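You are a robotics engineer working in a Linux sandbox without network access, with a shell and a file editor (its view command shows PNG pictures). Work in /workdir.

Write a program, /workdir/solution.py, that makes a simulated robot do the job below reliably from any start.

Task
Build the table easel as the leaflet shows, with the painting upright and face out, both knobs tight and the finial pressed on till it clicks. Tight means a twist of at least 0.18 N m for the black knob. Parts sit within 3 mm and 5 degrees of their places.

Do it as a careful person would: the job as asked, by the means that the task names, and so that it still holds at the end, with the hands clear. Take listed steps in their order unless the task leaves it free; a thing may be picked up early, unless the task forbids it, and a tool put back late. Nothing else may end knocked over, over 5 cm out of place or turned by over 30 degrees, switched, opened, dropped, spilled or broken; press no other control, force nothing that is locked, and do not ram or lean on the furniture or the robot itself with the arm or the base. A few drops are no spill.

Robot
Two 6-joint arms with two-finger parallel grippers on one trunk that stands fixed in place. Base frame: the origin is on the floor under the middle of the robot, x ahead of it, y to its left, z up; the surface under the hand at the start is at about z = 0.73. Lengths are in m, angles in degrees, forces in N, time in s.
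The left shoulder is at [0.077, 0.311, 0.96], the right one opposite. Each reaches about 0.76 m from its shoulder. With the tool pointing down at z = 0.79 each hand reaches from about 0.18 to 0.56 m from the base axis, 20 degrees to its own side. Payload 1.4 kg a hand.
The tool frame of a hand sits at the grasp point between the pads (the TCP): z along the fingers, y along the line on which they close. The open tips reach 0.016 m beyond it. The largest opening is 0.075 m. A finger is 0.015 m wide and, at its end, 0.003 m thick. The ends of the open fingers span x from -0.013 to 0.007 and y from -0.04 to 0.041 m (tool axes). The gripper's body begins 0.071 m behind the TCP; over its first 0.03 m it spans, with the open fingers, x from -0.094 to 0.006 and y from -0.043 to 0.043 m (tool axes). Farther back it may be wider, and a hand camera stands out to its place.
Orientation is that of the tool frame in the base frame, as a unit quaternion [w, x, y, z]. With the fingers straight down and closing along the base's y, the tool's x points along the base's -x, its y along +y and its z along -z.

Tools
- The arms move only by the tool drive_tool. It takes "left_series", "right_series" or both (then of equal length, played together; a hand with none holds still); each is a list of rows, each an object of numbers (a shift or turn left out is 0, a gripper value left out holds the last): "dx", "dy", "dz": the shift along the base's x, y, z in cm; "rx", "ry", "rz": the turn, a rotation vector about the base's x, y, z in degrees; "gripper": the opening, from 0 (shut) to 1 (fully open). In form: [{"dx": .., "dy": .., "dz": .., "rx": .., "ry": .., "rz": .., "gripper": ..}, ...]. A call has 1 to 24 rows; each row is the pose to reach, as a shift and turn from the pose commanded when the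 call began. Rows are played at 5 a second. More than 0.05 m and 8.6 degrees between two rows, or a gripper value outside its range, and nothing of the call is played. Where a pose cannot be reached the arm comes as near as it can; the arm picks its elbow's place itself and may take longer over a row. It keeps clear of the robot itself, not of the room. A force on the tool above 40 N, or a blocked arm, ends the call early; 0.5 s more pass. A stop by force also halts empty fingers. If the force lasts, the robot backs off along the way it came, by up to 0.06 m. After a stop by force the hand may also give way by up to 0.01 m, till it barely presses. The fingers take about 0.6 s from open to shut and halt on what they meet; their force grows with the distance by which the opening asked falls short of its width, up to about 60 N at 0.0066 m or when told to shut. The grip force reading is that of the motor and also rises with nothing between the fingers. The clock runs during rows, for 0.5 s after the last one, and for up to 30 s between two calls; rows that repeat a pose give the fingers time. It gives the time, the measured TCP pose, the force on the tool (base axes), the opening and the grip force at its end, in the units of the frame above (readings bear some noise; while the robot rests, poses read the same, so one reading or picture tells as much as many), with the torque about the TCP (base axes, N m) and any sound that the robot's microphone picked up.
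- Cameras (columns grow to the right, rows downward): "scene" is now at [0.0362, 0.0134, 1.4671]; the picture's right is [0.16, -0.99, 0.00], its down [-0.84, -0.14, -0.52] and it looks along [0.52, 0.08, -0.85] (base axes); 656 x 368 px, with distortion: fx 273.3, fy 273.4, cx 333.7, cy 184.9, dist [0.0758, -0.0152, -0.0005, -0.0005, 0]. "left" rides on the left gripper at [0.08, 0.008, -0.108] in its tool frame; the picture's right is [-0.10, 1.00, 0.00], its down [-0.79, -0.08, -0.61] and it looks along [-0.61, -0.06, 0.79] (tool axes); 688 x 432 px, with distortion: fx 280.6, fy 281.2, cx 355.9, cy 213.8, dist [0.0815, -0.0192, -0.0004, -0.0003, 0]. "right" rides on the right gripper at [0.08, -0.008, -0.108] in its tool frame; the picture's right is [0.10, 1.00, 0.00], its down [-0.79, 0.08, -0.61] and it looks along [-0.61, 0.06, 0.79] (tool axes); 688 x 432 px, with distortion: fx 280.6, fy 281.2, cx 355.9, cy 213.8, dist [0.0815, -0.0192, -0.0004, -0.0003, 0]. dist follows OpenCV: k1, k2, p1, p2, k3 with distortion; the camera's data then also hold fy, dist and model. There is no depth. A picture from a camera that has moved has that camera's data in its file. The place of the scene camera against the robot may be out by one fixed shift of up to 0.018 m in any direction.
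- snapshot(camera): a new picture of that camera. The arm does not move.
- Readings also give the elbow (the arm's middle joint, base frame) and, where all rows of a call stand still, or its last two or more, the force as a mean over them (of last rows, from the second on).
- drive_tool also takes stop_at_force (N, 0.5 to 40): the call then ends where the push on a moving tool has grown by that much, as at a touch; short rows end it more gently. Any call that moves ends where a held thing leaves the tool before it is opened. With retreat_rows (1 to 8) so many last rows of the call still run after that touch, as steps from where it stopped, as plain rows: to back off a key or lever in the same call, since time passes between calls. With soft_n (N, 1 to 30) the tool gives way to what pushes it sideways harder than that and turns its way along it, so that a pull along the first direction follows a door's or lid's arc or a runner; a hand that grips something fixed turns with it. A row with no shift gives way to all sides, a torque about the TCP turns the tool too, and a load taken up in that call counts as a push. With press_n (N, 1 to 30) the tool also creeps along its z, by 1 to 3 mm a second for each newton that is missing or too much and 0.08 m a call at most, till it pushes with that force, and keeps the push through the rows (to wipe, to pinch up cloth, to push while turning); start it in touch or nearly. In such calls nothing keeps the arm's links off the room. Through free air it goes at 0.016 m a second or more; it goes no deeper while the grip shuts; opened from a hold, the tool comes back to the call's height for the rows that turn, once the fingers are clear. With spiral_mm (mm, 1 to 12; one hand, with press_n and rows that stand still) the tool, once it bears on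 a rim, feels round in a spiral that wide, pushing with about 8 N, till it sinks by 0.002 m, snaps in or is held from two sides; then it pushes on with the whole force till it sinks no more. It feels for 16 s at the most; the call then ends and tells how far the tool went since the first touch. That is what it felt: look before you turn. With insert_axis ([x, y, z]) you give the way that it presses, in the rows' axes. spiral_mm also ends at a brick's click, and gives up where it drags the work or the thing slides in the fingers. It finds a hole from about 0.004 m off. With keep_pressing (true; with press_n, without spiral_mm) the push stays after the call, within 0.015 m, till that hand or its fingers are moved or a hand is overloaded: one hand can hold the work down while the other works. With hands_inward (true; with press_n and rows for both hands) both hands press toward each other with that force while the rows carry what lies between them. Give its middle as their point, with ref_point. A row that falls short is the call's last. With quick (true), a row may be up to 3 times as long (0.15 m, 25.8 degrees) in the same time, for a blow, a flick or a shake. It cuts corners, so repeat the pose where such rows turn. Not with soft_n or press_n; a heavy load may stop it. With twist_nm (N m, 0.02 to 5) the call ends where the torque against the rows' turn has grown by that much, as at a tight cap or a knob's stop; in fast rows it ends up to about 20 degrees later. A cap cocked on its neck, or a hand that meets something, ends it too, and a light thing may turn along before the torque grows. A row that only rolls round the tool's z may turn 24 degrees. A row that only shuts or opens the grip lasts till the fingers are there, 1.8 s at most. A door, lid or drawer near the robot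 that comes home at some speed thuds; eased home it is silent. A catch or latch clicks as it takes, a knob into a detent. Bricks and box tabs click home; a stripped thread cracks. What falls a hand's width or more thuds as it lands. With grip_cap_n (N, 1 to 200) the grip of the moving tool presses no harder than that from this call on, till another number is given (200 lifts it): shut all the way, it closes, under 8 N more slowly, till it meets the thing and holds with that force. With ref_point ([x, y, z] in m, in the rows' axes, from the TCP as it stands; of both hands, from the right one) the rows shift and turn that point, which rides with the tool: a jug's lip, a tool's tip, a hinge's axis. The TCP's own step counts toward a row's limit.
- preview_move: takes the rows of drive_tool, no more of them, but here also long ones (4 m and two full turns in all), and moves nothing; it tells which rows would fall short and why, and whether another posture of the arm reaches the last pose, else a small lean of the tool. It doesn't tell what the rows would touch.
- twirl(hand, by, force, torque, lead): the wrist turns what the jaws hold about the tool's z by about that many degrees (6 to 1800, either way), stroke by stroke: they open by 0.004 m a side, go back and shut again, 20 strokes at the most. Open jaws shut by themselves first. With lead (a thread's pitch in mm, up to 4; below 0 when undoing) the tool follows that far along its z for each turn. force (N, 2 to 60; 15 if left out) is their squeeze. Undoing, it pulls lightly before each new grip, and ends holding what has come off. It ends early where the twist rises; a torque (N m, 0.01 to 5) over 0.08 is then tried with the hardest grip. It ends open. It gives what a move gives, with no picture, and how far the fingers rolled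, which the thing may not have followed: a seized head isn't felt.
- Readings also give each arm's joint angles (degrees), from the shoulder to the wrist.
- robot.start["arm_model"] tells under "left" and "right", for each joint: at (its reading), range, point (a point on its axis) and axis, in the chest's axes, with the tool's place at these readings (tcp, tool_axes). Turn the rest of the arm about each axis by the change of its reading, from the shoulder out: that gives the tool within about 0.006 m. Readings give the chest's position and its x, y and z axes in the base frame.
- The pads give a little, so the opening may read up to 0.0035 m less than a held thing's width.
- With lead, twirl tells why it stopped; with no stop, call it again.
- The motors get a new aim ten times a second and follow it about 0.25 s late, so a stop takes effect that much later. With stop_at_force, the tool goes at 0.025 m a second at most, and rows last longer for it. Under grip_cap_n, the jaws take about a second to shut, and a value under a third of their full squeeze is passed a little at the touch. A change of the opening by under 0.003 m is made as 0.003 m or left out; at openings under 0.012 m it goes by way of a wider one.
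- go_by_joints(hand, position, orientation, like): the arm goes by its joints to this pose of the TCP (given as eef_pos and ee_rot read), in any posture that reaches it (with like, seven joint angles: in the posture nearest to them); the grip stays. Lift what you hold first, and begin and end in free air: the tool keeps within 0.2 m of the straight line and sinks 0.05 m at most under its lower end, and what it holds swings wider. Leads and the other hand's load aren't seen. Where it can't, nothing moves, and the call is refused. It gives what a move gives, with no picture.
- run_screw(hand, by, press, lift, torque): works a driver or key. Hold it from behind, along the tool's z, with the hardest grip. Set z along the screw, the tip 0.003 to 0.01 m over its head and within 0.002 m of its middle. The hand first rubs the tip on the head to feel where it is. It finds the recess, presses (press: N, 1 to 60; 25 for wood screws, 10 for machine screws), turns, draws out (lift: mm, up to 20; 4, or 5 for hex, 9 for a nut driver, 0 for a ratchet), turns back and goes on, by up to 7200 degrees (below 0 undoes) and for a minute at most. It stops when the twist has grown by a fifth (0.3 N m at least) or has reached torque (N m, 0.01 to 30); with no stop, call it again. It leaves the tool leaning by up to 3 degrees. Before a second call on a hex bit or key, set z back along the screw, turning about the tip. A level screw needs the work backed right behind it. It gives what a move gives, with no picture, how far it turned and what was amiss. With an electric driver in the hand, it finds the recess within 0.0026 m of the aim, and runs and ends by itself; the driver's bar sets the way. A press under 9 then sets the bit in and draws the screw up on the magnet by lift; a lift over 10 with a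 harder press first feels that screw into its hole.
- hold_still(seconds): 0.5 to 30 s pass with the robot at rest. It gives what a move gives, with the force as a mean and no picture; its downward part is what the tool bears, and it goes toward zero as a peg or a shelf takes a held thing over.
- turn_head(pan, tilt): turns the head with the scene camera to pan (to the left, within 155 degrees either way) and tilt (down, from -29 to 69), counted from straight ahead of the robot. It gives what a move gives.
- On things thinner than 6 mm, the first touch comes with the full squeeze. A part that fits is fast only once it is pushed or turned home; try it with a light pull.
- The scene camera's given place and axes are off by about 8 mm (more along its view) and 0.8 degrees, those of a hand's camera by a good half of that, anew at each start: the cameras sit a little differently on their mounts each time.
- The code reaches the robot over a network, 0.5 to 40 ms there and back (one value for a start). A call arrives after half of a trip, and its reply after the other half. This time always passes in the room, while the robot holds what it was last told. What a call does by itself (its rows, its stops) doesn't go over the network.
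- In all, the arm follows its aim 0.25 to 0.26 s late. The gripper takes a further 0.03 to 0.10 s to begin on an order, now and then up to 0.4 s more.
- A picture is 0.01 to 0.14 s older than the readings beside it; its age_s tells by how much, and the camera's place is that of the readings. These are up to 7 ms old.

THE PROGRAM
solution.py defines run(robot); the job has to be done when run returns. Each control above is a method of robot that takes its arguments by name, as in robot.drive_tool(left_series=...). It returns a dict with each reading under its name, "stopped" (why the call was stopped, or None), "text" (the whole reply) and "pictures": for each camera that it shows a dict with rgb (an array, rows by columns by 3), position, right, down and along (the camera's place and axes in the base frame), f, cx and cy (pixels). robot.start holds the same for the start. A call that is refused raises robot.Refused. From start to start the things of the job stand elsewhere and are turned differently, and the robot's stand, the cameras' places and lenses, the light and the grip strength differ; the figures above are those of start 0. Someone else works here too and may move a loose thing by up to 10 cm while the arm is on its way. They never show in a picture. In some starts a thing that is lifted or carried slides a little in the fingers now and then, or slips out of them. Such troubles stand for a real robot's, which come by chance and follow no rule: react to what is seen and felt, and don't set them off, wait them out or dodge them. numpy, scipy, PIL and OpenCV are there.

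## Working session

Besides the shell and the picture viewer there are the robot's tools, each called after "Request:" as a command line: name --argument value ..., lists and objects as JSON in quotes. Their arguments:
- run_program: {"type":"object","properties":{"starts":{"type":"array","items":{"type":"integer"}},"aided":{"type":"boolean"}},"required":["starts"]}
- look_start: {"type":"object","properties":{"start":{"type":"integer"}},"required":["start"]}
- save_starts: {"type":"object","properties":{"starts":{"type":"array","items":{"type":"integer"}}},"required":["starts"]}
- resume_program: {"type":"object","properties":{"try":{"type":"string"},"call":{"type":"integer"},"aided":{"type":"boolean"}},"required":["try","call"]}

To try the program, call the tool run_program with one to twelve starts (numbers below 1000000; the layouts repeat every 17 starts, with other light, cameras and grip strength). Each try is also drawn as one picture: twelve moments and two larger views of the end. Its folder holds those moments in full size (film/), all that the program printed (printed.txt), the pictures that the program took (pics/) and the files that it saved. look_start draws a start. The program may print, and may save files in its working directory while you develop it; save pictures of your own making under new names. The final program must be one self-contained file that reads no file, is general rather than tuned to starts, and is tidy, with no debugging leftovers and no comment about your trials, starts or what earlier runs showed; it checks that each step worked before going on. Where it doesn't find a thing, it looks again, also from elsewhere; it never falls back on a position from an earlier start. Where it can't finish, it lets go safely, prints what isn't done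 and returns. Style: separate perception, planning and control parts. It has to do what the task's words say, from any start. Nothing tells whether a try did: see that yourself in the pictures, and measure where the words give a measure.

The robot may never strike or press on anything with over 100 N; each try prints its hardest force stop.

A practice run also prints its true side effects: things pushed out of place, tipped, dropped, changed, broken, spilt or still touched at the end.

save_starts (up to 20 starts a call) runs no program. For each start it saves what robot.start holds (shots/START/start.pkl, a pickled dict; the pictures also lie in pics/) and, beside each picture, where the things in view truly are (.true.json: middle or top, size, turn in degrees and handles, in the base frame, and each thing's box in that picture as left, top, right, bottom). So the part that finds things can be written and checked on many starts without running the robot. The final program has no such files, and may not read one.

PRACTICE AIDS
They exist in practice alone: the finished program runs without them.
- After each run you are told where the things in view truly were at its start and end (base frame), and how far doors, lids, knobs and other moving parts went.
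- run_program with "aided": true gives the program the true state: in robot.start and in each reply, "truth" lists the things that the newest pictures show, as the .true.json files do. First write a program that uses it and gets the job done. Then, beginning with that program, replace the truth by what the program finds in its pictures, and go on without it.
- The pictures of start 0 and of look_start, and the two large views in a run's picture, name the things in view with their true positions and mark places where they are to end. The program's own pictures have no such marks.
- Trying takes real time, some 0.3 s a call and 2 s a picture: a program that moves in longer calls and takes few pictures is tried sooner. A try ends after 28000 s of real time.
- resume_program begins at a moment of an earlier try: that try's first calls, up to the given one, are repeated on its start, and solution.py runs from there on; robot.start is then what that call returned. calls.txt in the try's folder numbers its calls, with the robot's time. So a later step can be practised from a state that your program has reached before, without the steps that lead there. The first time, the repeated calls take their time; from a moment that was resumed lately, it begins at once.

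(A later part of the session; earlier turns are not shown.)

```bash
cd /workdir; wc -l dev/src/*.py; ls runs
```

```text
   130 dev/src/a_geometry.py
   171 dev/src/b_shapes.py
   170 dev/src/c1_parts.py
   167 dev/src/c2_robot.py
    46 dev/src/c3_steps.py
   252 dev/src/d_edges.py
    39 dev/src/e_colours.py
   251 dev/src/f1_world.py
   255 dev/src/f2_view.py
   347 dev/src/g_finder.py
    87 dev/src/h_space.py
   194 dev/src/i_motion.py
   237 dev/src/j_routes.py
    86 dev/src/j_site.py
   158 dev/src/k_rig.py
   156 dev/src/l1_skills.py
    96 dev/src/l2_scouting.py
   376 dev/src/m_fitting.py
    99 dev/src/n_job.py
  3317 total
002_start0
003_start0
004_start0
005_start0
005_start1
006_start0
007_start0
008_start0
009_start0
009_start1
010_start1
011_start0
012_start0
013_start0
014_start0
015_start0
016_start0
017_start4
018_start1
018_start2
019_start1
019_start6
019_start7
020_start1
020_start2
020_start7
021_start1
021_start11
021_start7
021_start9
022_start9
023_start9
024_start3
024_start5
025_start3
025_start5
026_start0
026_start1
026_start2
026_start4
```

```bash
cd /workdir/dev; cat src/m_fitting.py src/n_job.py
```

```text
# ======================================================================
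# Control, part 3: fitting a held part into its place
# ======================================================================

HOVER = 6 * MM


class Fitting:
    """One step of the leaflet, from the moment at which a hand holds the part the right way."""

    tap = 0.0

    def __init__(self, handling, step, thing, hand=None):
        self.handling, self.world, self.rig, self.planner = handling, handling.world, handling.rig, handling.planner
        self.step, self.thing, self.hand = step, thing, hand or thing.holder
        self.watcher = self.world.other(self.hand)
        self.base = self.world.one("base")
        self.hosts = [self.world.at(host) for host in step.hosts]
        self.marks = step.tips

    @property
    def grasp(self):
        return inverse(self.thing.local)

    def part_at(self, height):
        """Where the part belongs at that height over its place, as its hosts now stand."""
        poses = np.array([host.pose @ inverse(host.place.place) @ self.step.lifted(height) for host in self.hosts])
        if len(poses) == 1:
            return poses[0]
        ends = transform_each(poses, self.step.tips)
        return frame(poses[:, :3, 2].sum(0), ends[1] - ends[0], ends.mean(0)) @ shift(*-self.step.tips.mean(0))

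    def tool_at(self, height, spin=0.0):
        return self.part_at(height) @ turn_z(spin) @ self.grasp

    @property
    def out(self):
        return unit(self.part_at(1.0)[:3, 3] - self.part_at(0.0)[:3, 3])

    @property
    def height(self):
        return np.max((apply(self.thing.pose, self.step.tips) - apply(self.part_at(0), self.step.tips)) @ self.out)

    @property
    def offsets(self):
        """How far each mark on the part is beside its way."""
        off = apply(self.thing.pose, self.marks) - apply(self.part_at(self.height), self.marks)
        return off - np.outer(off @ self.out, self.out)

    def report(self, tag):  # DEV
        R = self.world.at(STEPS[0]).pose[:3, :3] @ EASEL[:3, :3]  # DEV
        note("  %s height %.1f off" % (tag, self.height * 1e3), (self.offsets @ R * 1e3).round(1).tolist(), "rot", (R.T @ self.thing.pose[:3, :3] @ step_between(self.part_at(0), self.thing.pose)[3:] / DEG).round(1), "sd %.2f" % (self.doubt_measure()(self.world.cov) * 1e3), "F", self.rig.reply[self.hand.name + "_wrist_force"], "base", (self.base.pose[:2, 3] * 1e3).round(), round(heading(self.base.pose) / DEG))  # DEV

    def doubt_measure(self):
        """A function that tells from a covariance how well the marks are known against the hosts."""
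        slopes = np.concatenate([
            self.world.slope(self.thing, host, frame(self.out, (0.6, 0.7, 0.4), mark))[:3] * [[1], [1], [0.5]]
            for host, mark in zip(itertools.cycle(self.hosts), apply(self.thing.pose, self.marks))])
        return lambda covariance: math.sqrt(np.trace(slopes @ covariance @ slopes.T) / len(self.marks))

    def glance(self):
        """Looks with each camera that can tell something from where it is."""
        nodes, doubt = [self.thing] + self.hosts, self.doubt_measure()
        for hand in (self.hand, self.watcher):
            if doubt(View(self.world, hand.lens, hand.camera).promise(nodes)) < 0.85 * doubt(self.world.cov):
                self.handling.look(hand, nodes)
        self.report("seen")  # DEV

    def sweep(self):
        """Some poses that the working hand goes through."""
        heights = np.linspace(0, self.step.travel + STAND_OFF, 2 + int(self.step.travel / 0.05))
        return [self.tool_at(0) @ shift(z=-BACK_OFF)] + [self.tool_at(height) for height in heights]

    def inspect(self, enough):
        """Takes the other hand round till its pictures show the part well enough against its hosts."""
        nodes, doubt = [self.thing] + self.hosts, self.doubt_measure()
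        sweep = [pair for frames in self.hand.frames_for(np.array(self.sweep())) if np.all(np.isfinite(frames))
                 for pair in arm_shapes(frames, self.hand.opening)]
        for _ in range(3):
            if doubt(self.world.cov) < enough:
                break
            focus = apply(self.thing.pose, self.marks).mean(0)
            posture, left = self.planner.best_outlook(self.watcher, nodes, focus, doubt, self.planner.space(arm=self.hand, more=sweep))
            note("  outlook %.2f -> %.2f" % (doubt(self.world.cov) * 1e3, left * 1e3))  # DEV
            if left > doubt(self.world.cov) or posture is self.watcher.q:
                break
            self.handling.go(self.watcher, posture)
            self.handling.look(self.watcher, nodes)
            self.report("seen")  # DEV

    def push_of(self, force):
        """The force and torque at the tool that push the part along its way."""
        along = -self.hand.pose[:3, :3].T @ self.out * force
        return np.r_[along, np.cross(apply(inverse(self.grasp), self.step.tips).mean(0), along)]

    def move(self, height, speed=0.025, force=0.0, free=False):
        """Leads the part along its way. A slanted wrist gives way to one side under a push, unless it is told the force."""
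        astray = not free and np.linalg.norm(self.offsets, axis=1).max() > 1.5 * MM and self.height < self.step.travel
        self.rig.line(self.hand, self.tool_at(height), speed, [self.tool_at(self.height + 0.5 * MM)] * int(astray),
                      push=self.push_of(force), free=free)
        self.report("move to %.1f:" % (height * 1e3))  # DEV

    def review(self, enough=math.inf):
        """Looks again after a touch: the part may sit otherwise in the fingers, and the base may have shifted."""
        self.handling.shake(self.hand, 0.45, 0.7)
        self.world.loosen(self.base, on_a_level(self.base.pose, 0.3, 0.2))
        self.glance()
        self.inspect(enough)

    def approach(self):
        travel = self.step.travel
        self.handling.make_room(self.hand, self.sweep())
        self.handling.go(self.hand, self.hand.joints_to_reach(self.tool_at(travel + STAND_OFF)))
        self.move(travel + 2 * HOVER, free=True)
        self.glance()
        self.inspect(0.45 * MM)

    def enter(self, depth):
        """Taps till the part goes in."""
        travel = self.step.travel
        for _ in range(10):
            self.move(travel + HOVER, free=True)
            for deeper in (0, 5 * MM, 10 * MM):
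                self.move(travel - depth - deeper, force=self.tap)
                self.review()
                if self.height < travel - 0.6 * depth:
                    return
                self.inspect(0.6 * MM)
                if self.height > travel - 0.8 * MM or np.abs(self.offsets).max() > 2.5 * MM:
                    break
            self.move(travel + 2 * HOVER, free=True)
        raise Setback(f"the {self.step.name} does not go in")

    def work_in(self, force):
        """Rocks a part that binds about its tips, pushing it on a little; then eases off."""
        start = self.height
        pivot = frame(self.step.out, (0.6, 0.7, 0.4), apply(self.step.lifted(0), self.step.tips).mean(0))
        pivot = inverse(self.step.lifted(0)) @ pivot
        lean = min(2.5 * DEG, 2.5 * MM / np.linalg.norm(self.grasp[:3, 3] - pivot[:3, 3]))
        tools = [self.part_at(start - 3 * MM * t) @ pivot @ turn(lean * math.sin(math.pi * t) * (X * math.cos(a) + Y * math.sin(a)))
                 @ inverse(pivot) @ self.grasp for t, a in zip(np.linspace(0, 1, 20), np.arange(20) * 50 * DEG)]
        self.rig.follow(self.hand, self.hand.joints_to_reach(np.array(tools)), self.push_of(force), free=False)
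        self.report("worked %d" % force)  # DEV
        self.move(self.height)

    def slide_home(self):
        self.move(-2 * MM, 0.05)
        for force in (3, 5, 5, 8, 8, 12, 12, 16, 16, 0):
            self.review(1.0 * MM)
            if self.height < 1.2 * MM:
                return
            before = self.height
            self.work_in(force)
            if before - self.height > 2 * MM and self.height > 3 * MM:
                self.move(-2 * MM, 0.03)
        raise Setback(f"the {self.step.name} does not go home")

    def leave_at(self, height, covariance):
        """From now on the part counts as a piece of the easel."""
        T = self.part_at(height) @ inverse(self.step.lifted(0)) @ self.step.place
        self.world.put(self.thing, T, covariance, self.base, self.base)
        self.thing.place = self.step

    def let_go(self, height=0.0):
        self.leave_at(height, spread(1.5, 0.7))
        self.handling.open_and_withdraw(self.hand, self.thing.width)
        for hand in (self.hand, self.watcher):
            self.handling.look(hand, [self.thing])
        note("  placed", six(step_between(self.base.pose @ EASEL @ self.step.place, self.thing.pose)))  # DEV

    def run(self):
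        self.approach()
        self.enter(min(7 * MM, self.step.travel))
        self.slide_home()
        self.let_go()


class Pegging(Fitting):
    """A peg has no stop, so it is slid to its depth by eye. It pivots between the pads easily, and then it binds."""

    tap = 0.5

    def __init__(self, *arguments):
        super().__init__(*arguments)
        self.marks = np.r_[self.step.tips, -0.7 * self.step.tips]

    def regrip(self):
        """Lets the peg find its own line in the hole, and takes it anew."""
        grasp = self.grasp
        self.leave_at(self.height, spread((0.8, 0.8, 1.0), 2.5))
        self.rig.grip(self.hand, self.thing.width + LEAVING_SLACK)
        self.glance()
        self.inspect(0.7 * MM)
        self.rig.line(self.hand, self.part_at(self.height) @ grasp, 0.02, free=False)
        self.handling.close_on(self.hand, self.thing, grasp, self.thing.width)
        self.report("regripped")  # DEV

    def slide_home(self):
        stalls = 0
        for _ in range(14):
            before = self.height
            way = np.clip(-before, -10 * MM, 4 * MM)
            self.move(before + way, 0.015, force=-np.clip(way / (6 * MM), -1.0, 1.0))
            self.review(0.8 * MM)
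            if abs(self.height) < 1.0 * MM:
                return
            stalls = stalls + 1 if (self.height - before) / way < 0.35 else 0
            if stalls >= 2 and self.height < self.step.travel - 7 * MM:
                self.regrip()
                stalls = 0
        raise Setback(f"the {self.step.name} does not come to its depth")


class Pressing(Fitting):
    """The finial is pushed on till it clicks."""

    def run(self):
        clicks = self.rig.clicks
        self.approach()
        self.enter(4 * MM)
        for force in (3, 3, 8, 14, 19, 23, 27, 31, 35):
            height = self.height
            self.move(max(height - 5 * MM, -MM), 0.003, force)
            self.move(min(height, max(self.height, 0.0)))
            self.review()
            if self.rig.clicks > clicks:
                self.let_go()
                self.thing.fast = True
                return
        raise Setback("the finial does not click")


# ======================================================================
# Control, part 4: screwing the knobs on
# ======================================================================

THREAD_PITCH = 1.0 * MM
SPIN_STEP = 7.5 * DEG


class Turning(Fitting):
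    """Strokes about a stud's axis, along which the tool need not lie."""

    def spins(self):
        """The longest clockwise series of spins that the arm can go through."""
        spins = -np.arange(96) * SPIN_STEP
        postures = self.hand.joints_to_reach(np.array([self.tool_at(self.step.travel / 2, spin) for spin in spins]))
        good = joint_room(postures) > 7 * DEG
        balls = arm_balls(self.hand.frames_at(postures[good]), hand_balls(self.thing.width + TAKING_SLACK))
        good[good] = self.planner.space(without=self.thing).clearance(balls) > 3 * MM
        runs = [list(run) for is_good, run in itertools.groupby(range(len(spins)), good.item) if is_good]
        if max(map(len, runs), default=0) < 5:
            raise Setback(f"the {self.hand.name} hand has no room to turn the {self.step.name}")
        return spins[max(runs, key=len)[:26]]

    def sweep(self):
        return [self.tool_at(self.step.travel / 2, spin) for spin in self.spins()[::-3]] + super().sweep()

    def stroke(self, start, end, height, per_row=SPIN_STEP, **options):
        tools = [self.tool_at(height, start + t * (end - start)) for t in eased(abs(end - start) / per_row)]
        self.rig.follow(self.hand, self.hand.joints_to_reach(np.array(tools)), free=False, **options)
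        note("  stroke %d" % ((end - start) / DEG), six(step_between(self.part_at(height) @ turn_z(end), self.hand.pose @ inverse(self.grasp))), "T %.2f" % self.torque, self.hand.opening)  # DEV

    @property
    def torque(self):
        """How hard the knob holds against the hand, with the arm's own friction."""
        return np.dot(self.rig.reply[f"{self.hand.name}_torque"], self.out)


class Threading(Turning):
    """Sets a knob on its stud and gives it a first stroke, so that it stays there."""

    def run(self):
        self.world.relabel(self.thing, turn_z(-self.spins()[0]))
        self.approach()
        travel, end = self.step.travel, self.spins()[-1] - self.spins()[0]
        for _ in range(6):
            self.move(travel + HOVER, free=True)
            self.move(travel - 4 * MM, force=0.5)
            self.review(0.5 * MM)
            if np.abs(self.offsets).max() < 2.5 * MM:
                self.stroke(0, end, travel - 3.5 * MM, 6 * DEG, push=self.push_of(1.0))
                self.review(0.5 * MM)
                if self.height < travel - 1.1 * MM and np.abs(self.offsets).max() < 1.5 * MM:
                    return self.let_go(self.height)
                self.stroke(end, 0, travel - 2 * MM)
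            self.move(travel + 2 * HOVER, free=True)
        raise Setback(f"the {self.step.name} does not take the thread")


class Tightening(Turning):
    """Turns a knob that sits on its stud till it is tight."""

    TIGHT = 0.26

    def __init__(self, handling, step, thing):
        hand, self.chosen, _ = handling.planner.best_finisher(thing)
        super().__init__(handling, step, thing, hand)
        self.free_torques, self.turned = [0.17], 0.0

    @property
    def grasp(self):
        return self.chosen

    @property
    def spin(self):
        return heading(inverse(self.part_at(0)) @ self.hand.pose @ inverse(self.grasp))

    @property
    def holds_against(self):
        """Whether the twist is well over that of the knob's free turning."""
        return self.torque > np.median(self.free_torques) + self.TIGHT

    def turn_on(self, start, end):
        """One stroke with the knob gripped, slower near its seat; tells whether it met with resistance."""
        per_row, twist = (SPIN_STEP, 0.3) if self.height > 1.8 * MM else (3.5 * DEG, 0.22)
        try:
            self.stroke(start, end, self.height - 0.5 * MM, per_row, opening=0.0, twist_nm=twist)
            resisted = self.holds_against
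        except Stopped as stop:
            note("  ", stop, "T %.2f" % self.torque)  # DEV
            resisted = True
        if abs(self.hand.opening - self.thing.width) > 4 * MM:
            raise Setback(f"the fingers slid off the {self.step.name}")
        angle = (start - end) / 2 - wrap(self.spin - (start + end) / 2)
        self.turned += max(angle, 20 * DEG)
        self.free_torques += [] if resisted else [self.torque]
        self.thing.local = self.thing.local @ shift(z=-THREAD_PITCH * angle / (2 * math.pi))
        self.world.loosen(self.thing, spread((0.2, 0.2, 0.15), 0.2))
        return resisted

    def is_tight(self):
        """Turns on a little, slowly: the knob must hold against that."""
        start = self.spin
        for angle in (2.5, 4.5, 6.5, 9):
            self.stroke(self.spin, start - angle * DEG, self.height, 1.5 * DEG)
            if self.holds_against:
                return True
        return False

    def screw_down(self, spins):
        for count in itertools.count():
            self.stroke(spins.mean() + wrap(self.spin - spins.mean()), spins[0], self.height, opening=self.thing.width + TAKING_SLACK)
            if count % 3 == 0:
                self.review()
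            if self.turn_on(spins[0], spins[-1]) and self.is_tight():
                return
            if self.turned > 9 * 2 * math.pi:
                raise Setback(f"the {self.step.name} does not come tight")

    def leave(self):
        """Lets go and looks: the easel may have turned about the stud."""
        self.handling.open_and_withdraw(self.hand, self.thing.width + 5 * MM)
        self.world.loosen(self.base, spread_at(self.base.pose, pose(None, self.thing.middle), spread((2, 2, 0), (0, 0, 3))))
        self.handling.look(self.hand, [self.thing])
        self.review(0.4 * MM)

    def run(self):
        spins = self.spins()
        entries = np.array([self.tool_at(self.height, spin) @ shift(z=-BACK_OFF) for spin in spins])
        entry = np.argmax(joint_room(self.hand.rough_joints(entries)))
        note("spins", spins[[0, -1]] / DEG, self.hand.name, "tilt", angle_between(self.grasp[:3, 2], -Z) / DEG, self.grasp[:3, 3] * 1e3)  # DEV
        self.handling.park(self.watcher)
        self.handling.go(self.hand, self.hand.joints_to_reach(entries[entry]), self.thing.width + TAKING_SLACK)
        self.glance()
        try:
            self.rig.line(self.hand, self.tool_at(self.height, spins[entry]))
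            self.screw_down(spins)
        finally:
            self.leave()
        if self.height > 2 * MM:
            raise Setback(f"the {self.step.name} binds above its seat")
        self.thing.fast = True


FITTINGS = {"peg": Pegging, "knob": Threading, "finial": Pressing}
# ======================================================================
# Control, part 6: the whole job
# ======================================================================

class Job:
    TRIES = 6

    def __init__(self, robot):
        self.world = World()
        self.rig, self.planner = Rig(robot, self.world), SitePlanner(self.world)
        self.handling = Handling(self.world, self.rig, self.planner)
        self.scouting = Scouting(self.handling)
        self.base, self.site, self.last_places = self.world.one("base"), None, []

    def is_done(self, step):
        thing = self.world.at(step)
        return bool(thing and thing.known and (thing.fast or step.kind.name not in ("knob", "finial")))

    def stand_base(self, step):
        """Sets the base where the arms reach all of the easel."""
        if self.site is None:
            self.site = self.planner.site()
        off = step_between(self.site, self.base.pose)
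        if self.base.holder or np.linalg.norm(off[:3]) > 8 * MM or np.linalg.norm(off[3:]) > 4 * DEG:
            self.handling.put_down(self.base, self.handling.bring(self.base, resting(self.site, step.kind)))
        self.base.place = step

    def fit(self, step):
        if not self.world.at(step):
            spare = [thing for thing in self.world.all(step.kind.name) if not thing.place]
            goal = goal_of(step, self.base.pose @ EASEL)
            thing = next((thing for thing in spare if thing.holder), None) or self.planner.easiest(spare, goal)[0]
            self.world.relabel(thing, inverse(self.handling.bring(thing, goal)) @ goal.pose)
            checkpoint(self.rig, "holding " + step.name)  # DEV
            FITTINGS.get(step.kind.name, Fitting)(self.handling, step, thing).run()
        if step.kind.name == "knob":
            checkpoint(self.rig, "threaded")  # DEV
            Tightening(self.handling, step, self.world.at(step)).run()

    def recover(self, setback):
        """Takes the hands back, and forgets a thing that is not where it was believed to be."""
        thing = setback.thing if isinstance(setback, Missing) else None
        hand = thing and thing.holder
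        if hand and not isinstance(setback, Slipped) and abs(hand.opening - thing.width) < 4.5 * MM:
            self.handling.shake(hand, 3, 5)
        elif thing:
            self.last_places = [thing.middle]
            if hand:
                self.world.forget(thing)
                self.handling.open_and_withdraw(hand, thing.width)
            self.scouting.park_hands()
            self.world.forget(thing)
            thing.place = thing.place if thing is self.base else None

    def work_at(self, step):
        """Does a step, if need be in several tries."""
        setback = None
        for _ in range(self.TRIES):
            note("STEP", step.name)  # DEV
            try:
                if setback:
                    self.recover(setback)
                if self.scouting.unknown:
                    self.scouting.find_again(self.last_places)
                (self.fit if step.hosts else self.stand_base)(step)
                checkpoint(self.rig, step.name, site=self.site)  # DEV
                return
            except Setback as trouble:
                setback = trouble
                print(f"{step.name}: {setback}")
                note("SETBACK", setback)  # DEV
        raise setback

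    def let_go(self):
        """Puts down whatever a hand still holds, and takes both hands clear."""
        for thing in self.world.things:
            if thing.holder:
                space = self.planner.space(without=thing)
                route = self.planner.by_table(thing.kind, self.planner.takers(thing, space), {}, space)
                if route:
                    self.handling.put_down(thing, route.pose)
        self.scouting.park_hands()

    def run(self):
        try:
            if not self.world.clutter:  # DEV
                self.scouting.survey()  # DEV
                checkpoint(self.rig, "surveyed")  # DEV
            for step in STEPS:
                if not self.is_done(step):
                    self.work_at(step)
        except Setback as setback:
            print(f"Giving up: {setback}")
        try:
            self.let_go()
        except Setback as setback:
            print(f"The hands are not clear: {setback}")
        undone = [step.name for step in STEPS if not self.is_done(step)]
        print("Not done: " + ", ".join(undone) if undone else "The easel is built.")
```

```bash
cd /workdir/dev; cat src/k_rig.py src/l1_skills.py src/l2_scouting.py
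```

```text
# ======================================================================
# Control, part 1: moving the soft arms, and keeping the belief up to date
# ======================================================================

STIFFNESS = np.array([80, 80, 80, 10, 10, 10.0])
FRICTION = np.array([0.3, 0.3, 0.45, 0.75, 0.75, 0.78]) * DEG
FRICTION_PER_NM = np.array([0, 0.125, 0.11, 0.3, 0.8, 0]) * DEG
DROOP = np.array([-0.05, 0.2, -0.3, 0.1, 0, -0.1]) * DEG
ROWS_PER_CALL = 24
ROW_SHIFT, ROW_TURN = 0.047, 8.2 * DEG


def eased(rows):
    """Fractions of a way that takes that many rows at full speed, with a soft start and stop."""
    k = np.arange(max(2, math.ceil(rows + 2.1)))
    speed = np.minimum(np.minimum(k + 0.6, k[::-1] + 0.4), 2.5)
    return np.cumsum(speed) / speed.sum()


def rows_between(tools, shift_per_row, turn_per_row):
    """How many rows each step along a series of poses takes."""
    steps = inverse(tools[:-1]) @ tools[1:]
    return np.maximum(np.linalg.norm(steps[:, :3, 3], axis=1) / shift_per_row,
                      Rotation.from_matrix(steps[:, :3, :3]).magnitude() / turn_per_row)


def directions(start, postures):
    """For each posture of a series, which way (-1 to 1) each joint is going."""
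    way, ways = np.zeros(6), []
    for step in np.diff(np.r_[[start], postures], axis=0):
        way = np.clip(way + step / (0.15 * DEG), -1, 1)
        ways.append(way)
    return np.array(ways)


class Rig:
    """Sends the robot's calls. Each command leads its joint by the friction, which is learnt on the way."""

    def __init__(self, robot, world):
        self.robot, self.world = robot, world
        self.trim = {hand: np.zeros((2, 6)) for hand in world.hands.values()}
        self.clicks = 0
        self.take_in(robot.start)
        for name, hand in world.hands.items():
            hand.lens = Lens(robot.start["pictures"][name])
        self.aim = {hand: hand.q for hand in world.hands.values()}
        self.adrift = set()

    def take_in(self, reply):
        for name, hand in self.world.hands.items():
            q = joints_for(name, from_quaternion(reply[f"{name}_ee_rot"], reply[f"{name}_eef_pos"]))
            moved = np.zeros(6) if hand.q is None else q - hand.q
            self.world.arm_moved(hand, q, np.clip(hand.came_from + moved / (0.12 * DEG), -1, 1))
            hand.opening = reply[f"{name}_grip_width"]
        self.reply = reply
        self.clicks += bool(re.search("heard.*(snap|click)", reply["text"]))

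    def lead(self, hand, postures, ways):
        torques = gravity_torques(hand.name, postures, hand.load)
        sag = (torques - gravity_torques(hand.name, postures)) / STIFFNESS
        up, down = self.trim[hand]
        return ways * (FRICTION + FRICTION_PER_NM * np.abs(torques) + (up - down) / 2) + DROOP + (up + down) / 2 - sag

    def send(self, hand, aims, opening=None, **options):
        """Plays a series of joint commands, in as many rows and calls as it takes."""
        aims = np.r_[[self.aim[hand]], aims]
        counts = rows_between(tool_at(hand.name, aims), ROW_SHIFT, ROW_TURN).astype(int) + 1
        aims = np.concatenate([np.linspace(a, b, n + 1)[1:] for a, b, n in zip(aims, aims[1:], counts)])
        for part in np.array_split(aims, math.ceil(len(aims) / ROWS_PER_CALL)):
            start, tools = tool_at(hand.name, self.aim[hand]), tool_at(hand.name, part)
            turns = Rotation.from_matrix(tools[:, :3, :3] @ start[:3, :3].T).as_rotvec(degrees=True)
            rows = [dict(zip(("dx", "dy", "dz", "rx", "ry", "rz"), row))
                    for row in np.c_[(tools[:, :3, 3] - start[:3, 3]) * 100, turns].tolist()]
            if opening is not None:
                rows[0]["gripper"] = float(np.clip(opening / FULL_OPENING, 0, 1))
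            self.aim[hand] = part[-1]
            self.play(hand, rows, **options)

    def play(self, hand, rows, **options):
        try:
            self.take_in(self.robot.drive_tool(**{f"{hand.name}_series": rows}, **options))
            stop, short = self.reply["stopped"], re.search("out of reach.*", self.reply["text"])
        except self.robot.Refused as refusal:
            stop, short = str(refusal), None
        if stop or short:
            note("  STOP", hand.name, stop, short and short[0][40:])  # DEV
        for arm in self.aim:
            if stop or (short and arm is hand):
                self.resync(arm)
        held = self.world.held_by(hand)
        if held and "left the tool" in (stop or ""):
            raise Slipped(held)
        if stop or (short and len(rows) > 1):
            raise Stopped(f"the {hand.name} arm was stopped: {stop or short[0]}")

    def follow(self, hand, postures, push=None, free=True, **options):
        """Goes through the postures; `push` is a force and a torque (tool axes) to bear on something meanwhile."""
        if not np.all(np.isfinite(postures)):
            raise Setback(f"the {hand.name} arm cannot reach that far")
        if hand in self.adrift:
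            self.resync(hand)
        play, start = hand.local[3], hand.q
        ways = directions(start + hand.came_from * play, postures)
        came_from = np.where(np.abs(ways) > 0.9, ways, hand.came_from)
        postures = postures - came_from * play
        postures, ways = np.r_[[start], postures, postures[-1:]], np.r_[0.7 * ways[1:2], ways, ways[-1:]]
        aims = postures + self.lead(hand, postures, ways)
        if push is not None:
            aims += np.outer(np.minimum(np.arange(len(aims)) / 3, 1), jacobian(hand.name, postures[-1]).T @ push / STIFFNESS)
        self.send(hand, aims, **options)
        moved = (np.abs(hand.q - start) > 0.25 * DEG) & (np.abs(ways[-1]) > 0.9)
        hand.came_from = np.where(moved, ways[-1], hand.came_from)
        miss = postures[-1] - hand.q
        TRACE.append(("move", hand.name, start, postures, aims, hand.q, free, self.reply))  # DEV
        if free and rows_between(tool_at(hand.name, np.array([postures[-1], hand.q])), 14 * MM, 3.5 * DEG)[0] > 1:
            self.resync(hand)
            raise Stopped(f"the {hand.name} arm did not get where it was sent")
        if free:
            lesson = 0.35 * np.clip(miss, -0.7 * DEG, 0.7 * DEG) * np.array([ways[-1] > 0.9, ways[-1] < -0.9])
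            self.trim[hand] = np.clip(self.trim[hand] + lesson, -0.8 * DEG, 0.8 * DEG)

    def travel(self, hand, path, opening=None):
        """Goes straight from posture to posture."""
        postures = []
        for a, b in zip(np.r_[[hand.q], path], path):
            fine = np.linspace(a, b, 21)
            rows = np.r_[0, np.cumsum(np.maximum(rows_between(tool_at(hand.name, fine), 0.04, 7 * DEG), np.abs(b - a).max() / (180 * DEG)))]
            postures += [a + t * (b - a) for t in np.interp(eased(rows[-1]) * rows[-1], rows, np.linspace(0, 1, 21))]
        self.follow(hand, np.array(postures), opening=opening)

    def line(self, hand, goal, speed=0.05, via=(), **options):
        """Takes the tool straight to a pose, maybe by way of others."""
        corners, tools = [hand.pose, *via, goal], []
        for a, b, rows in zip(corners, corners[1:], rows_between(np.array(corners), speed / 5, 4 * DEG)):
            tools += [blend(a, b, t) for t in eased(rows)]
        self.follow(hand, hand.joints_to_reach(np.array(tools)), **options)

    def resync(self, hand):
        """Makes the present pose the commanded one, which is not known after a call that ended early."""
        T = tool_at(hand.name, hand.q)
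        x, y, z, w = Rotation.from_matrix(T[:3, :3]).as_quat()
        self.aim[hand] = hand.q
        try:
            self.take_in(self.robot.go_by_joints(hand=hand.name, position=T[:3, 3].tolist(), orientation=[w, x, y, z],
                                                 like=list(self.reply[f"{hand.name}_joint angles"])))
            self.adrift.discard(hand)
        except self.robot.Refused as refusal:
            note("  NO RESYNC", refusal)  # DEV
            self.adrift.add(hand)

    def grip(self, hand, opening):
        self.send(hand, [self.aim[hand]], opening)

    def picture(self, name):
        return Picture(self.robot.snapshot(camera=name)["pictures"][name])

    def turn_head(self, pan, tilt):
        self.take_in(self.robot.turn_head(pan=pan, tilt=tilt))
# ======================================================================
# Control, part 2: looking, taking, passing and putting down
# ======================================================================

class Handling:
    def __init__(self, world, rig, planner):
        self.world, self.rig, self.planner = world, rig, planner

    def make_room(self, hand, tools):
        """Takes the other arm away if it is too near to some poses of this one's tool."""
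        other = self.world.other(hand)
        if not self.world.held_by(other) and self.planner.in_the_way(hand, tools):
            self.park(other)

    def go(self, hand, posture, opening=None):
        """Takes a hand to a posture; the other arm makes room if it has to."""
        other = self.world.other(hand)
        self.make_room(hand, hand.frames_at(posture)[6:])
        path = self.planner.path(hand, posture)
        if path is None and not self.world.held_by(other):
            self.park(other)
            path = self.planner.path(hand, posture)
        if path is None:
            raise Setback(f"the {hand.name} arm has no free way")
        self.rig.travel(hand, path, opening)
        self.shake(hand)

    def park(self, hand):
        """Takes a hand out of the way, after the other one if that blocks it."""
        for mover in (hand, self.world.other(hand), hand):
            if np.abs(hand.q - PARKED).max() < 5 * DEG:
                return
            path = self.planner.path(mover, PARKED)
            if path is not None:
                self.rig.travel(mover, path)
                self.shake(mover)

    def shake(self, hand, shift_mm=0.3, turn_deg=0.5):
        """What a hand holds may have shifted a little in its fingers."""
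        thing = self.world.held_by(hand)
        if thing:
            self.world.loosen(thing, thing.slipping(shift_mm, turn_deg))

    def close_on(self, hand, thing, tool, width):
        """Grips a part that lies between the fingers, which centre it and square it up."""
        off = step_between(hand.pose, thing.pose @ tool) * (1, 0, 1, 0, 1, 0)
        self.rig.grip(hand, max(0.0, width - thing.kind.squeeze))
        note("  grip", hand.opening, width, self.rig.reply[hand.name + "_finger_force"])  # DEV
        if not -4.5 * MM < hand.opening - width < 2.5 * MM:
            self.open_and_withdraw(hand, width + 5 * MM)
            raise Missing(thing)
        self.world.put(thing, hand.pose @ nudge(off) @ inverse(tool), np.zeros((6, 6)), hand, hand)
        self.shake(hand, 0.9, 1.6)
        thing.place, thing.width, thing.fast, hand.load = None, width, False, thing.kind.mass

    def stir(self, thing):
        """Whatever lies near a part that is taken or put down may shift a little."""
        for other in self.world.things:
            if other.known and other.parent is None and np.linalg.norm(other.middle - thing.middle) < other.shape.radius + thing.shape.radius:
                self.world.loosen(other, 0.3 ** 2 * other.surprises)

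    def observe(self, hand, wanted=()):
        """Updates the belief from a new picture of a hand's camera; gives the view and the merit of each thing in it."""
        view = View(self.world, self.rig.picture(hand.name), hand.camera)
        TRACE.append(("look", hand.name, dump(self.world), [self.world.things.index(t) for t in wanted], self.rig.robot.count))  # DEV
        before = [inverse(view.pose) @ t.pose for t in wanted]  # DEV
        if self.world.doubt(hand.camera, hand)[1, 1] > (0.4 * MM) ** 2:
            view.match_fingers()
        found = view.check([thing for thing in self.world.things if thing in wanted
                            or thing.known and np.linalg.norm(thing.middle - view.pose[:3, 3]) < 0.4 + thing.shape.radius])
        note("  look", hand.name, "#%d" % self.rig.robot.count, len(found), "bad:", [t.kind.name for t in found if not found[t]], [(t.kind.name, found.get(t) and round(float(found[t]), 2), six(step_between(b, inverse(view.pose) @ t.pose))) for t, b in zip(wanted, before)])  # DEV
        return view, found

    def look(self, hand, wanted=()):
        """Tells whether a new picture shows all the wanted things where they are believed to be."""
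        _, found = self.observe(hand, wanted)
        return all(found.get(thing) for thing in wanted)

    def reach(self, hand, goal):
        """Takes the tool along its own axis to a pose; backs off and comes again if it lands too far off."""
        aim = goal
        for tolerance in (1.5 * MM, 2 * MM, 2.5 * MM, math.inf):
            self.rig.line(hand, aim, 0.04)
            miss = step_between(goal, hand.pose)[:3]
            note("  reach", six(step_between(goal, hand.pose)))  # DEV
            if np.linalg.norm(miss * (1, 0.6, 1)) < tolerance:
                break
            aim = aim @ shift(*np.clip(-0.4 * miss, -MM, MM))
            self.rig.line(hand, goal @ shift(z=-16 * MM))

    def seize(self, hand, thing, tool, width):
        """Brings the fingers round a part, looking twice on the way, and shuts them."""
        self.go(hand, hand.joints_to_reach(thing.pose @ tool @ shift(z=-BACK_OFF)), width + TAKING_SLACK)
        for back in (BACK_OFF, 0.6 * BACK_OFF):
            if not thing.parent:
                self.world.loosen(thing, on_a_level(thing.pose, 0.7, 0.5, 0.3, 0.5))
            if not self.look(hand, [thing]):
                raise Missing(thing)
            self.rig.line(hand, thing.pose @ tool @ shift(z=0.4 * BACK_OFF - back))
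        self.reach(hand, thing.pose @ tool)
        self.close_on(hand, thing, tool, width)

    def take(self, hand, thing, grasp):
        """Takes a part from where it rests, or from the other hand."""
        giver, held_before = thing.holder, thing.width
        self.seize(hand, thing, grasp.tool[0], grasp.width[0])
        if giver:
            self.open_and_withdraw(giver, held_before)
        else:
            self.stir(thing)
            self.rig.line(hand, shift(*resting(thing.pose, thing.kind).clear) @ hand.pose)
        self.look(hand, [thing])

    def open_and_withdraw(self, hand, width):
        self.rig.grip(hand, width + LEAVING_SLACK)
        hand.load = 0.0
        self.rig.line(hand, self.planner.way_out(hand, BACK_OFF))

    def pass_over(self, thing, route):
        giver = thing.holder
        self.go(giver, giver.joints_to_reach(route.pose @ inverse(thing.local)))
        self.look(giver, [thing])
        self.take(self.world.other(giver), thing, route.next_grasp)

    def put_down(self, thing, spot):
        hand = thing.holder
        self.make_room(hand, [spot @ inverse(thing.local)])
        self.go(hand, hand.joints_to_reach(shift(z=0.03) @ spot @ inverse(thing.local)))
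        self.look(hand, [thing])
        self.rig.line(hand, shift(z=8 * MM) @ spot @ inverse(thing.local))
        self.rig.line(hand, shift(z=-2.5 * MM) @ spot @ inverse(thing.local), 0.02, free=False)
        off = step_between(pose(None, thing.middle), pose(None, thing.middle) @ pose(thing.pose[:3, :3] @ spot[:3, :3].T))
        x, y, _ = thing.middle - apply(spot, thing.shape.middle)
        T = shift(x, y) @ spot @ turn(spot[2, :3] * off[5])
        note("  put down", six(step_between(T, thing.pose)))  # DEV
        self.stir(thing)
        self.world.put(thing, T, on_a_level(T, 2, 2, 0.5, 0.3))
        self.open_and_withdraw(hand, thing.width)
        if not self.look(hand, [thing]):
            raise Missing(thing)

    def bring(self, thing, goal):
        """Gets the part into a hand that can put it at the goal; gives the look-alike pose that it will have there."""
        for _ in range(7):
            _, route = self.planner.easiest([thing], goal)
            note(" route", thing.kind.name, "%.1f" % route.cost, route.hand.name, route.then, (route.grasp.tool[0, :3, 3] * 1e3).round(), route.grasp.tool[0, :3, 2].round(2), route.grasp.tool[0, :3, 1].round(2), route.pose[:3, 3].round(3))  # DEV
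            if not thing.holder:
                self.park(self.world.other(route.hand))
                self.take(route.hand, thing, route.grasp)
            elif route.then == "other hand":
                self.pass_over(thing, route)
            elif route.then == "table":
                self.put_down(thing, route.pose)
            else:
                return route.pose
        raise Setback(f"no way was found to hold the {thing.kind.name} right")
# ======================================================================
# Control, part 3: looking round for things
# ======================================================================

HEAD_POSES = ((0, 58), (18, 52), (-18, 52), (0, 66))


def points_around(places, radius):
    """A grid of points just over the table, within a radius of any of the places."""
    step = min(radius / 3, 0.035)
    grid = np.stack(np.meshgrid(*(np.arange(low, high, step) for low, high in WORK_AREA.T), TABLE_Z + 0.02), -1).reshape(-1, 3)
    near = np.linalg.norm(grid[:, None, :2] - np.array(places)[:, :2], axis=2).min(1) < radius
    return grid[near & (grid[:, 0] > 0.2) & (grid[:, 0] < 0.7)]


class Scouting:
    def __init__(self, handling):
        self.handling, self.world, self.rig, self.planner = handling, handling.world, handling.rig, handling.planner
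        self.finder, self.head_pose = Finder(self.world), None

    @property
    def unknown(self):
        return [thing for thing in self.world.things if not thing.known]

    def head_view(self, head_pose):
        turned, self.head_pose = head_pose != self.head_pose, head_pose
        if turned:
            self.rig.turn_head(*head_pose)
        picture = self.rig.picture("scene")
        if turned:
            self.world.put(self.world.head, picture.stated_pose, spread((10, 10, 13), 0.6))
        return View(self.world, picture, self.world.head)

    def find_flat_things(self):
        """Finds the base, the tray and the board with the head's camera."""
        flat = [thing for thing in self.world.things if thing.kind.lies_flat]
        for head_pose in HEAD_POSES:
            view = self.head_view(head_pose)
            self.finder.find_flat_things(view)
            if all(thing.known for thing in flat):
                return
        raise Setback(f"the {self.unknown[0].kind.name} was not found")

    def look_over(self, points, most):
        """Takes pictures of some points with each free hand, as long as they add enough. Forgets loose parts that are gone."""
        merits = collections.defaultdict(list)
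        for hand in self.world.hands.values():
            for _ in range(0 if self.world.held_by(hand) else most):
                posture, gain = self.planner.best_overview(hand, points, self.finder.shots)
                note("  overview", hand.name, "%.3f" % (gain / len(points)))  # DEV
                if gain < 0.04 * len(points):
                    break
                self.handling.go(hand, posture)
                view, found = self.handling.observe(hand)
                self.finder.keep(view, found)
                for thing in found:
                    merits[thing].append(found[thing])
            self.handling.park(hand)
        for thing in merits:
            if len(merits[thing]) >= 2 and not (any(merits[thing]) or thing.parent or thing.kind.lies_flat):
                self.world.forget(thing)

    def find_parts(self, points):
        """Looks for the missing parts at these points first, then where they seem to be, then everywhere."""
        everywhere = points_around([self.world.origin.pose[:3, 3]], 1.0)
        for count in range(6):
            if not self.unknown:
                return
            self.look_over(points, 3 if count else 5)
            places = self.finder.find_parts(0.56 if count else 0.62)
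            points = points_around(places, 0.04) if places and count % 3 < 2 else everywhere
        if self.unknown:
            raise Setback(f"the {self.unknown[0].kind.name} was not found")

    def park_hands(self):
        for hand in self.world.hands.values():
            self.handling.park(hand)

    def survey(self):
        """Finds all the things of the job, and maps whatever else stands about."""
        self.world.clutter = Clutter(Clutter.limits())
        self.park_hands()
        self.find_flat_things()
        self.world.clutter = Clutter.seen_in(self.finder.shots, self.world.things).raised()
        self.find_parts(points_around([self.world.one(name).middle for name in ("tray", "board")], 0.25))
        self.world.clutter = Clutter.seen_in(self.finder.shots, self.world.things)
        self.finder.shots = []

    def find_again(self, places):
        """Finds the things that were forgotten, beginning round some places. Meanwhile the hands keep well over the table."""
        clutter, self.world.clutter = self.world.clutter, self.world.clutter.raised()
        try:
            self.find_flat_things()
            self.find_parts(points_around(places, 0.11))
        finally:
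            self.world.clutter, self.finder.shots = clutter, []
```

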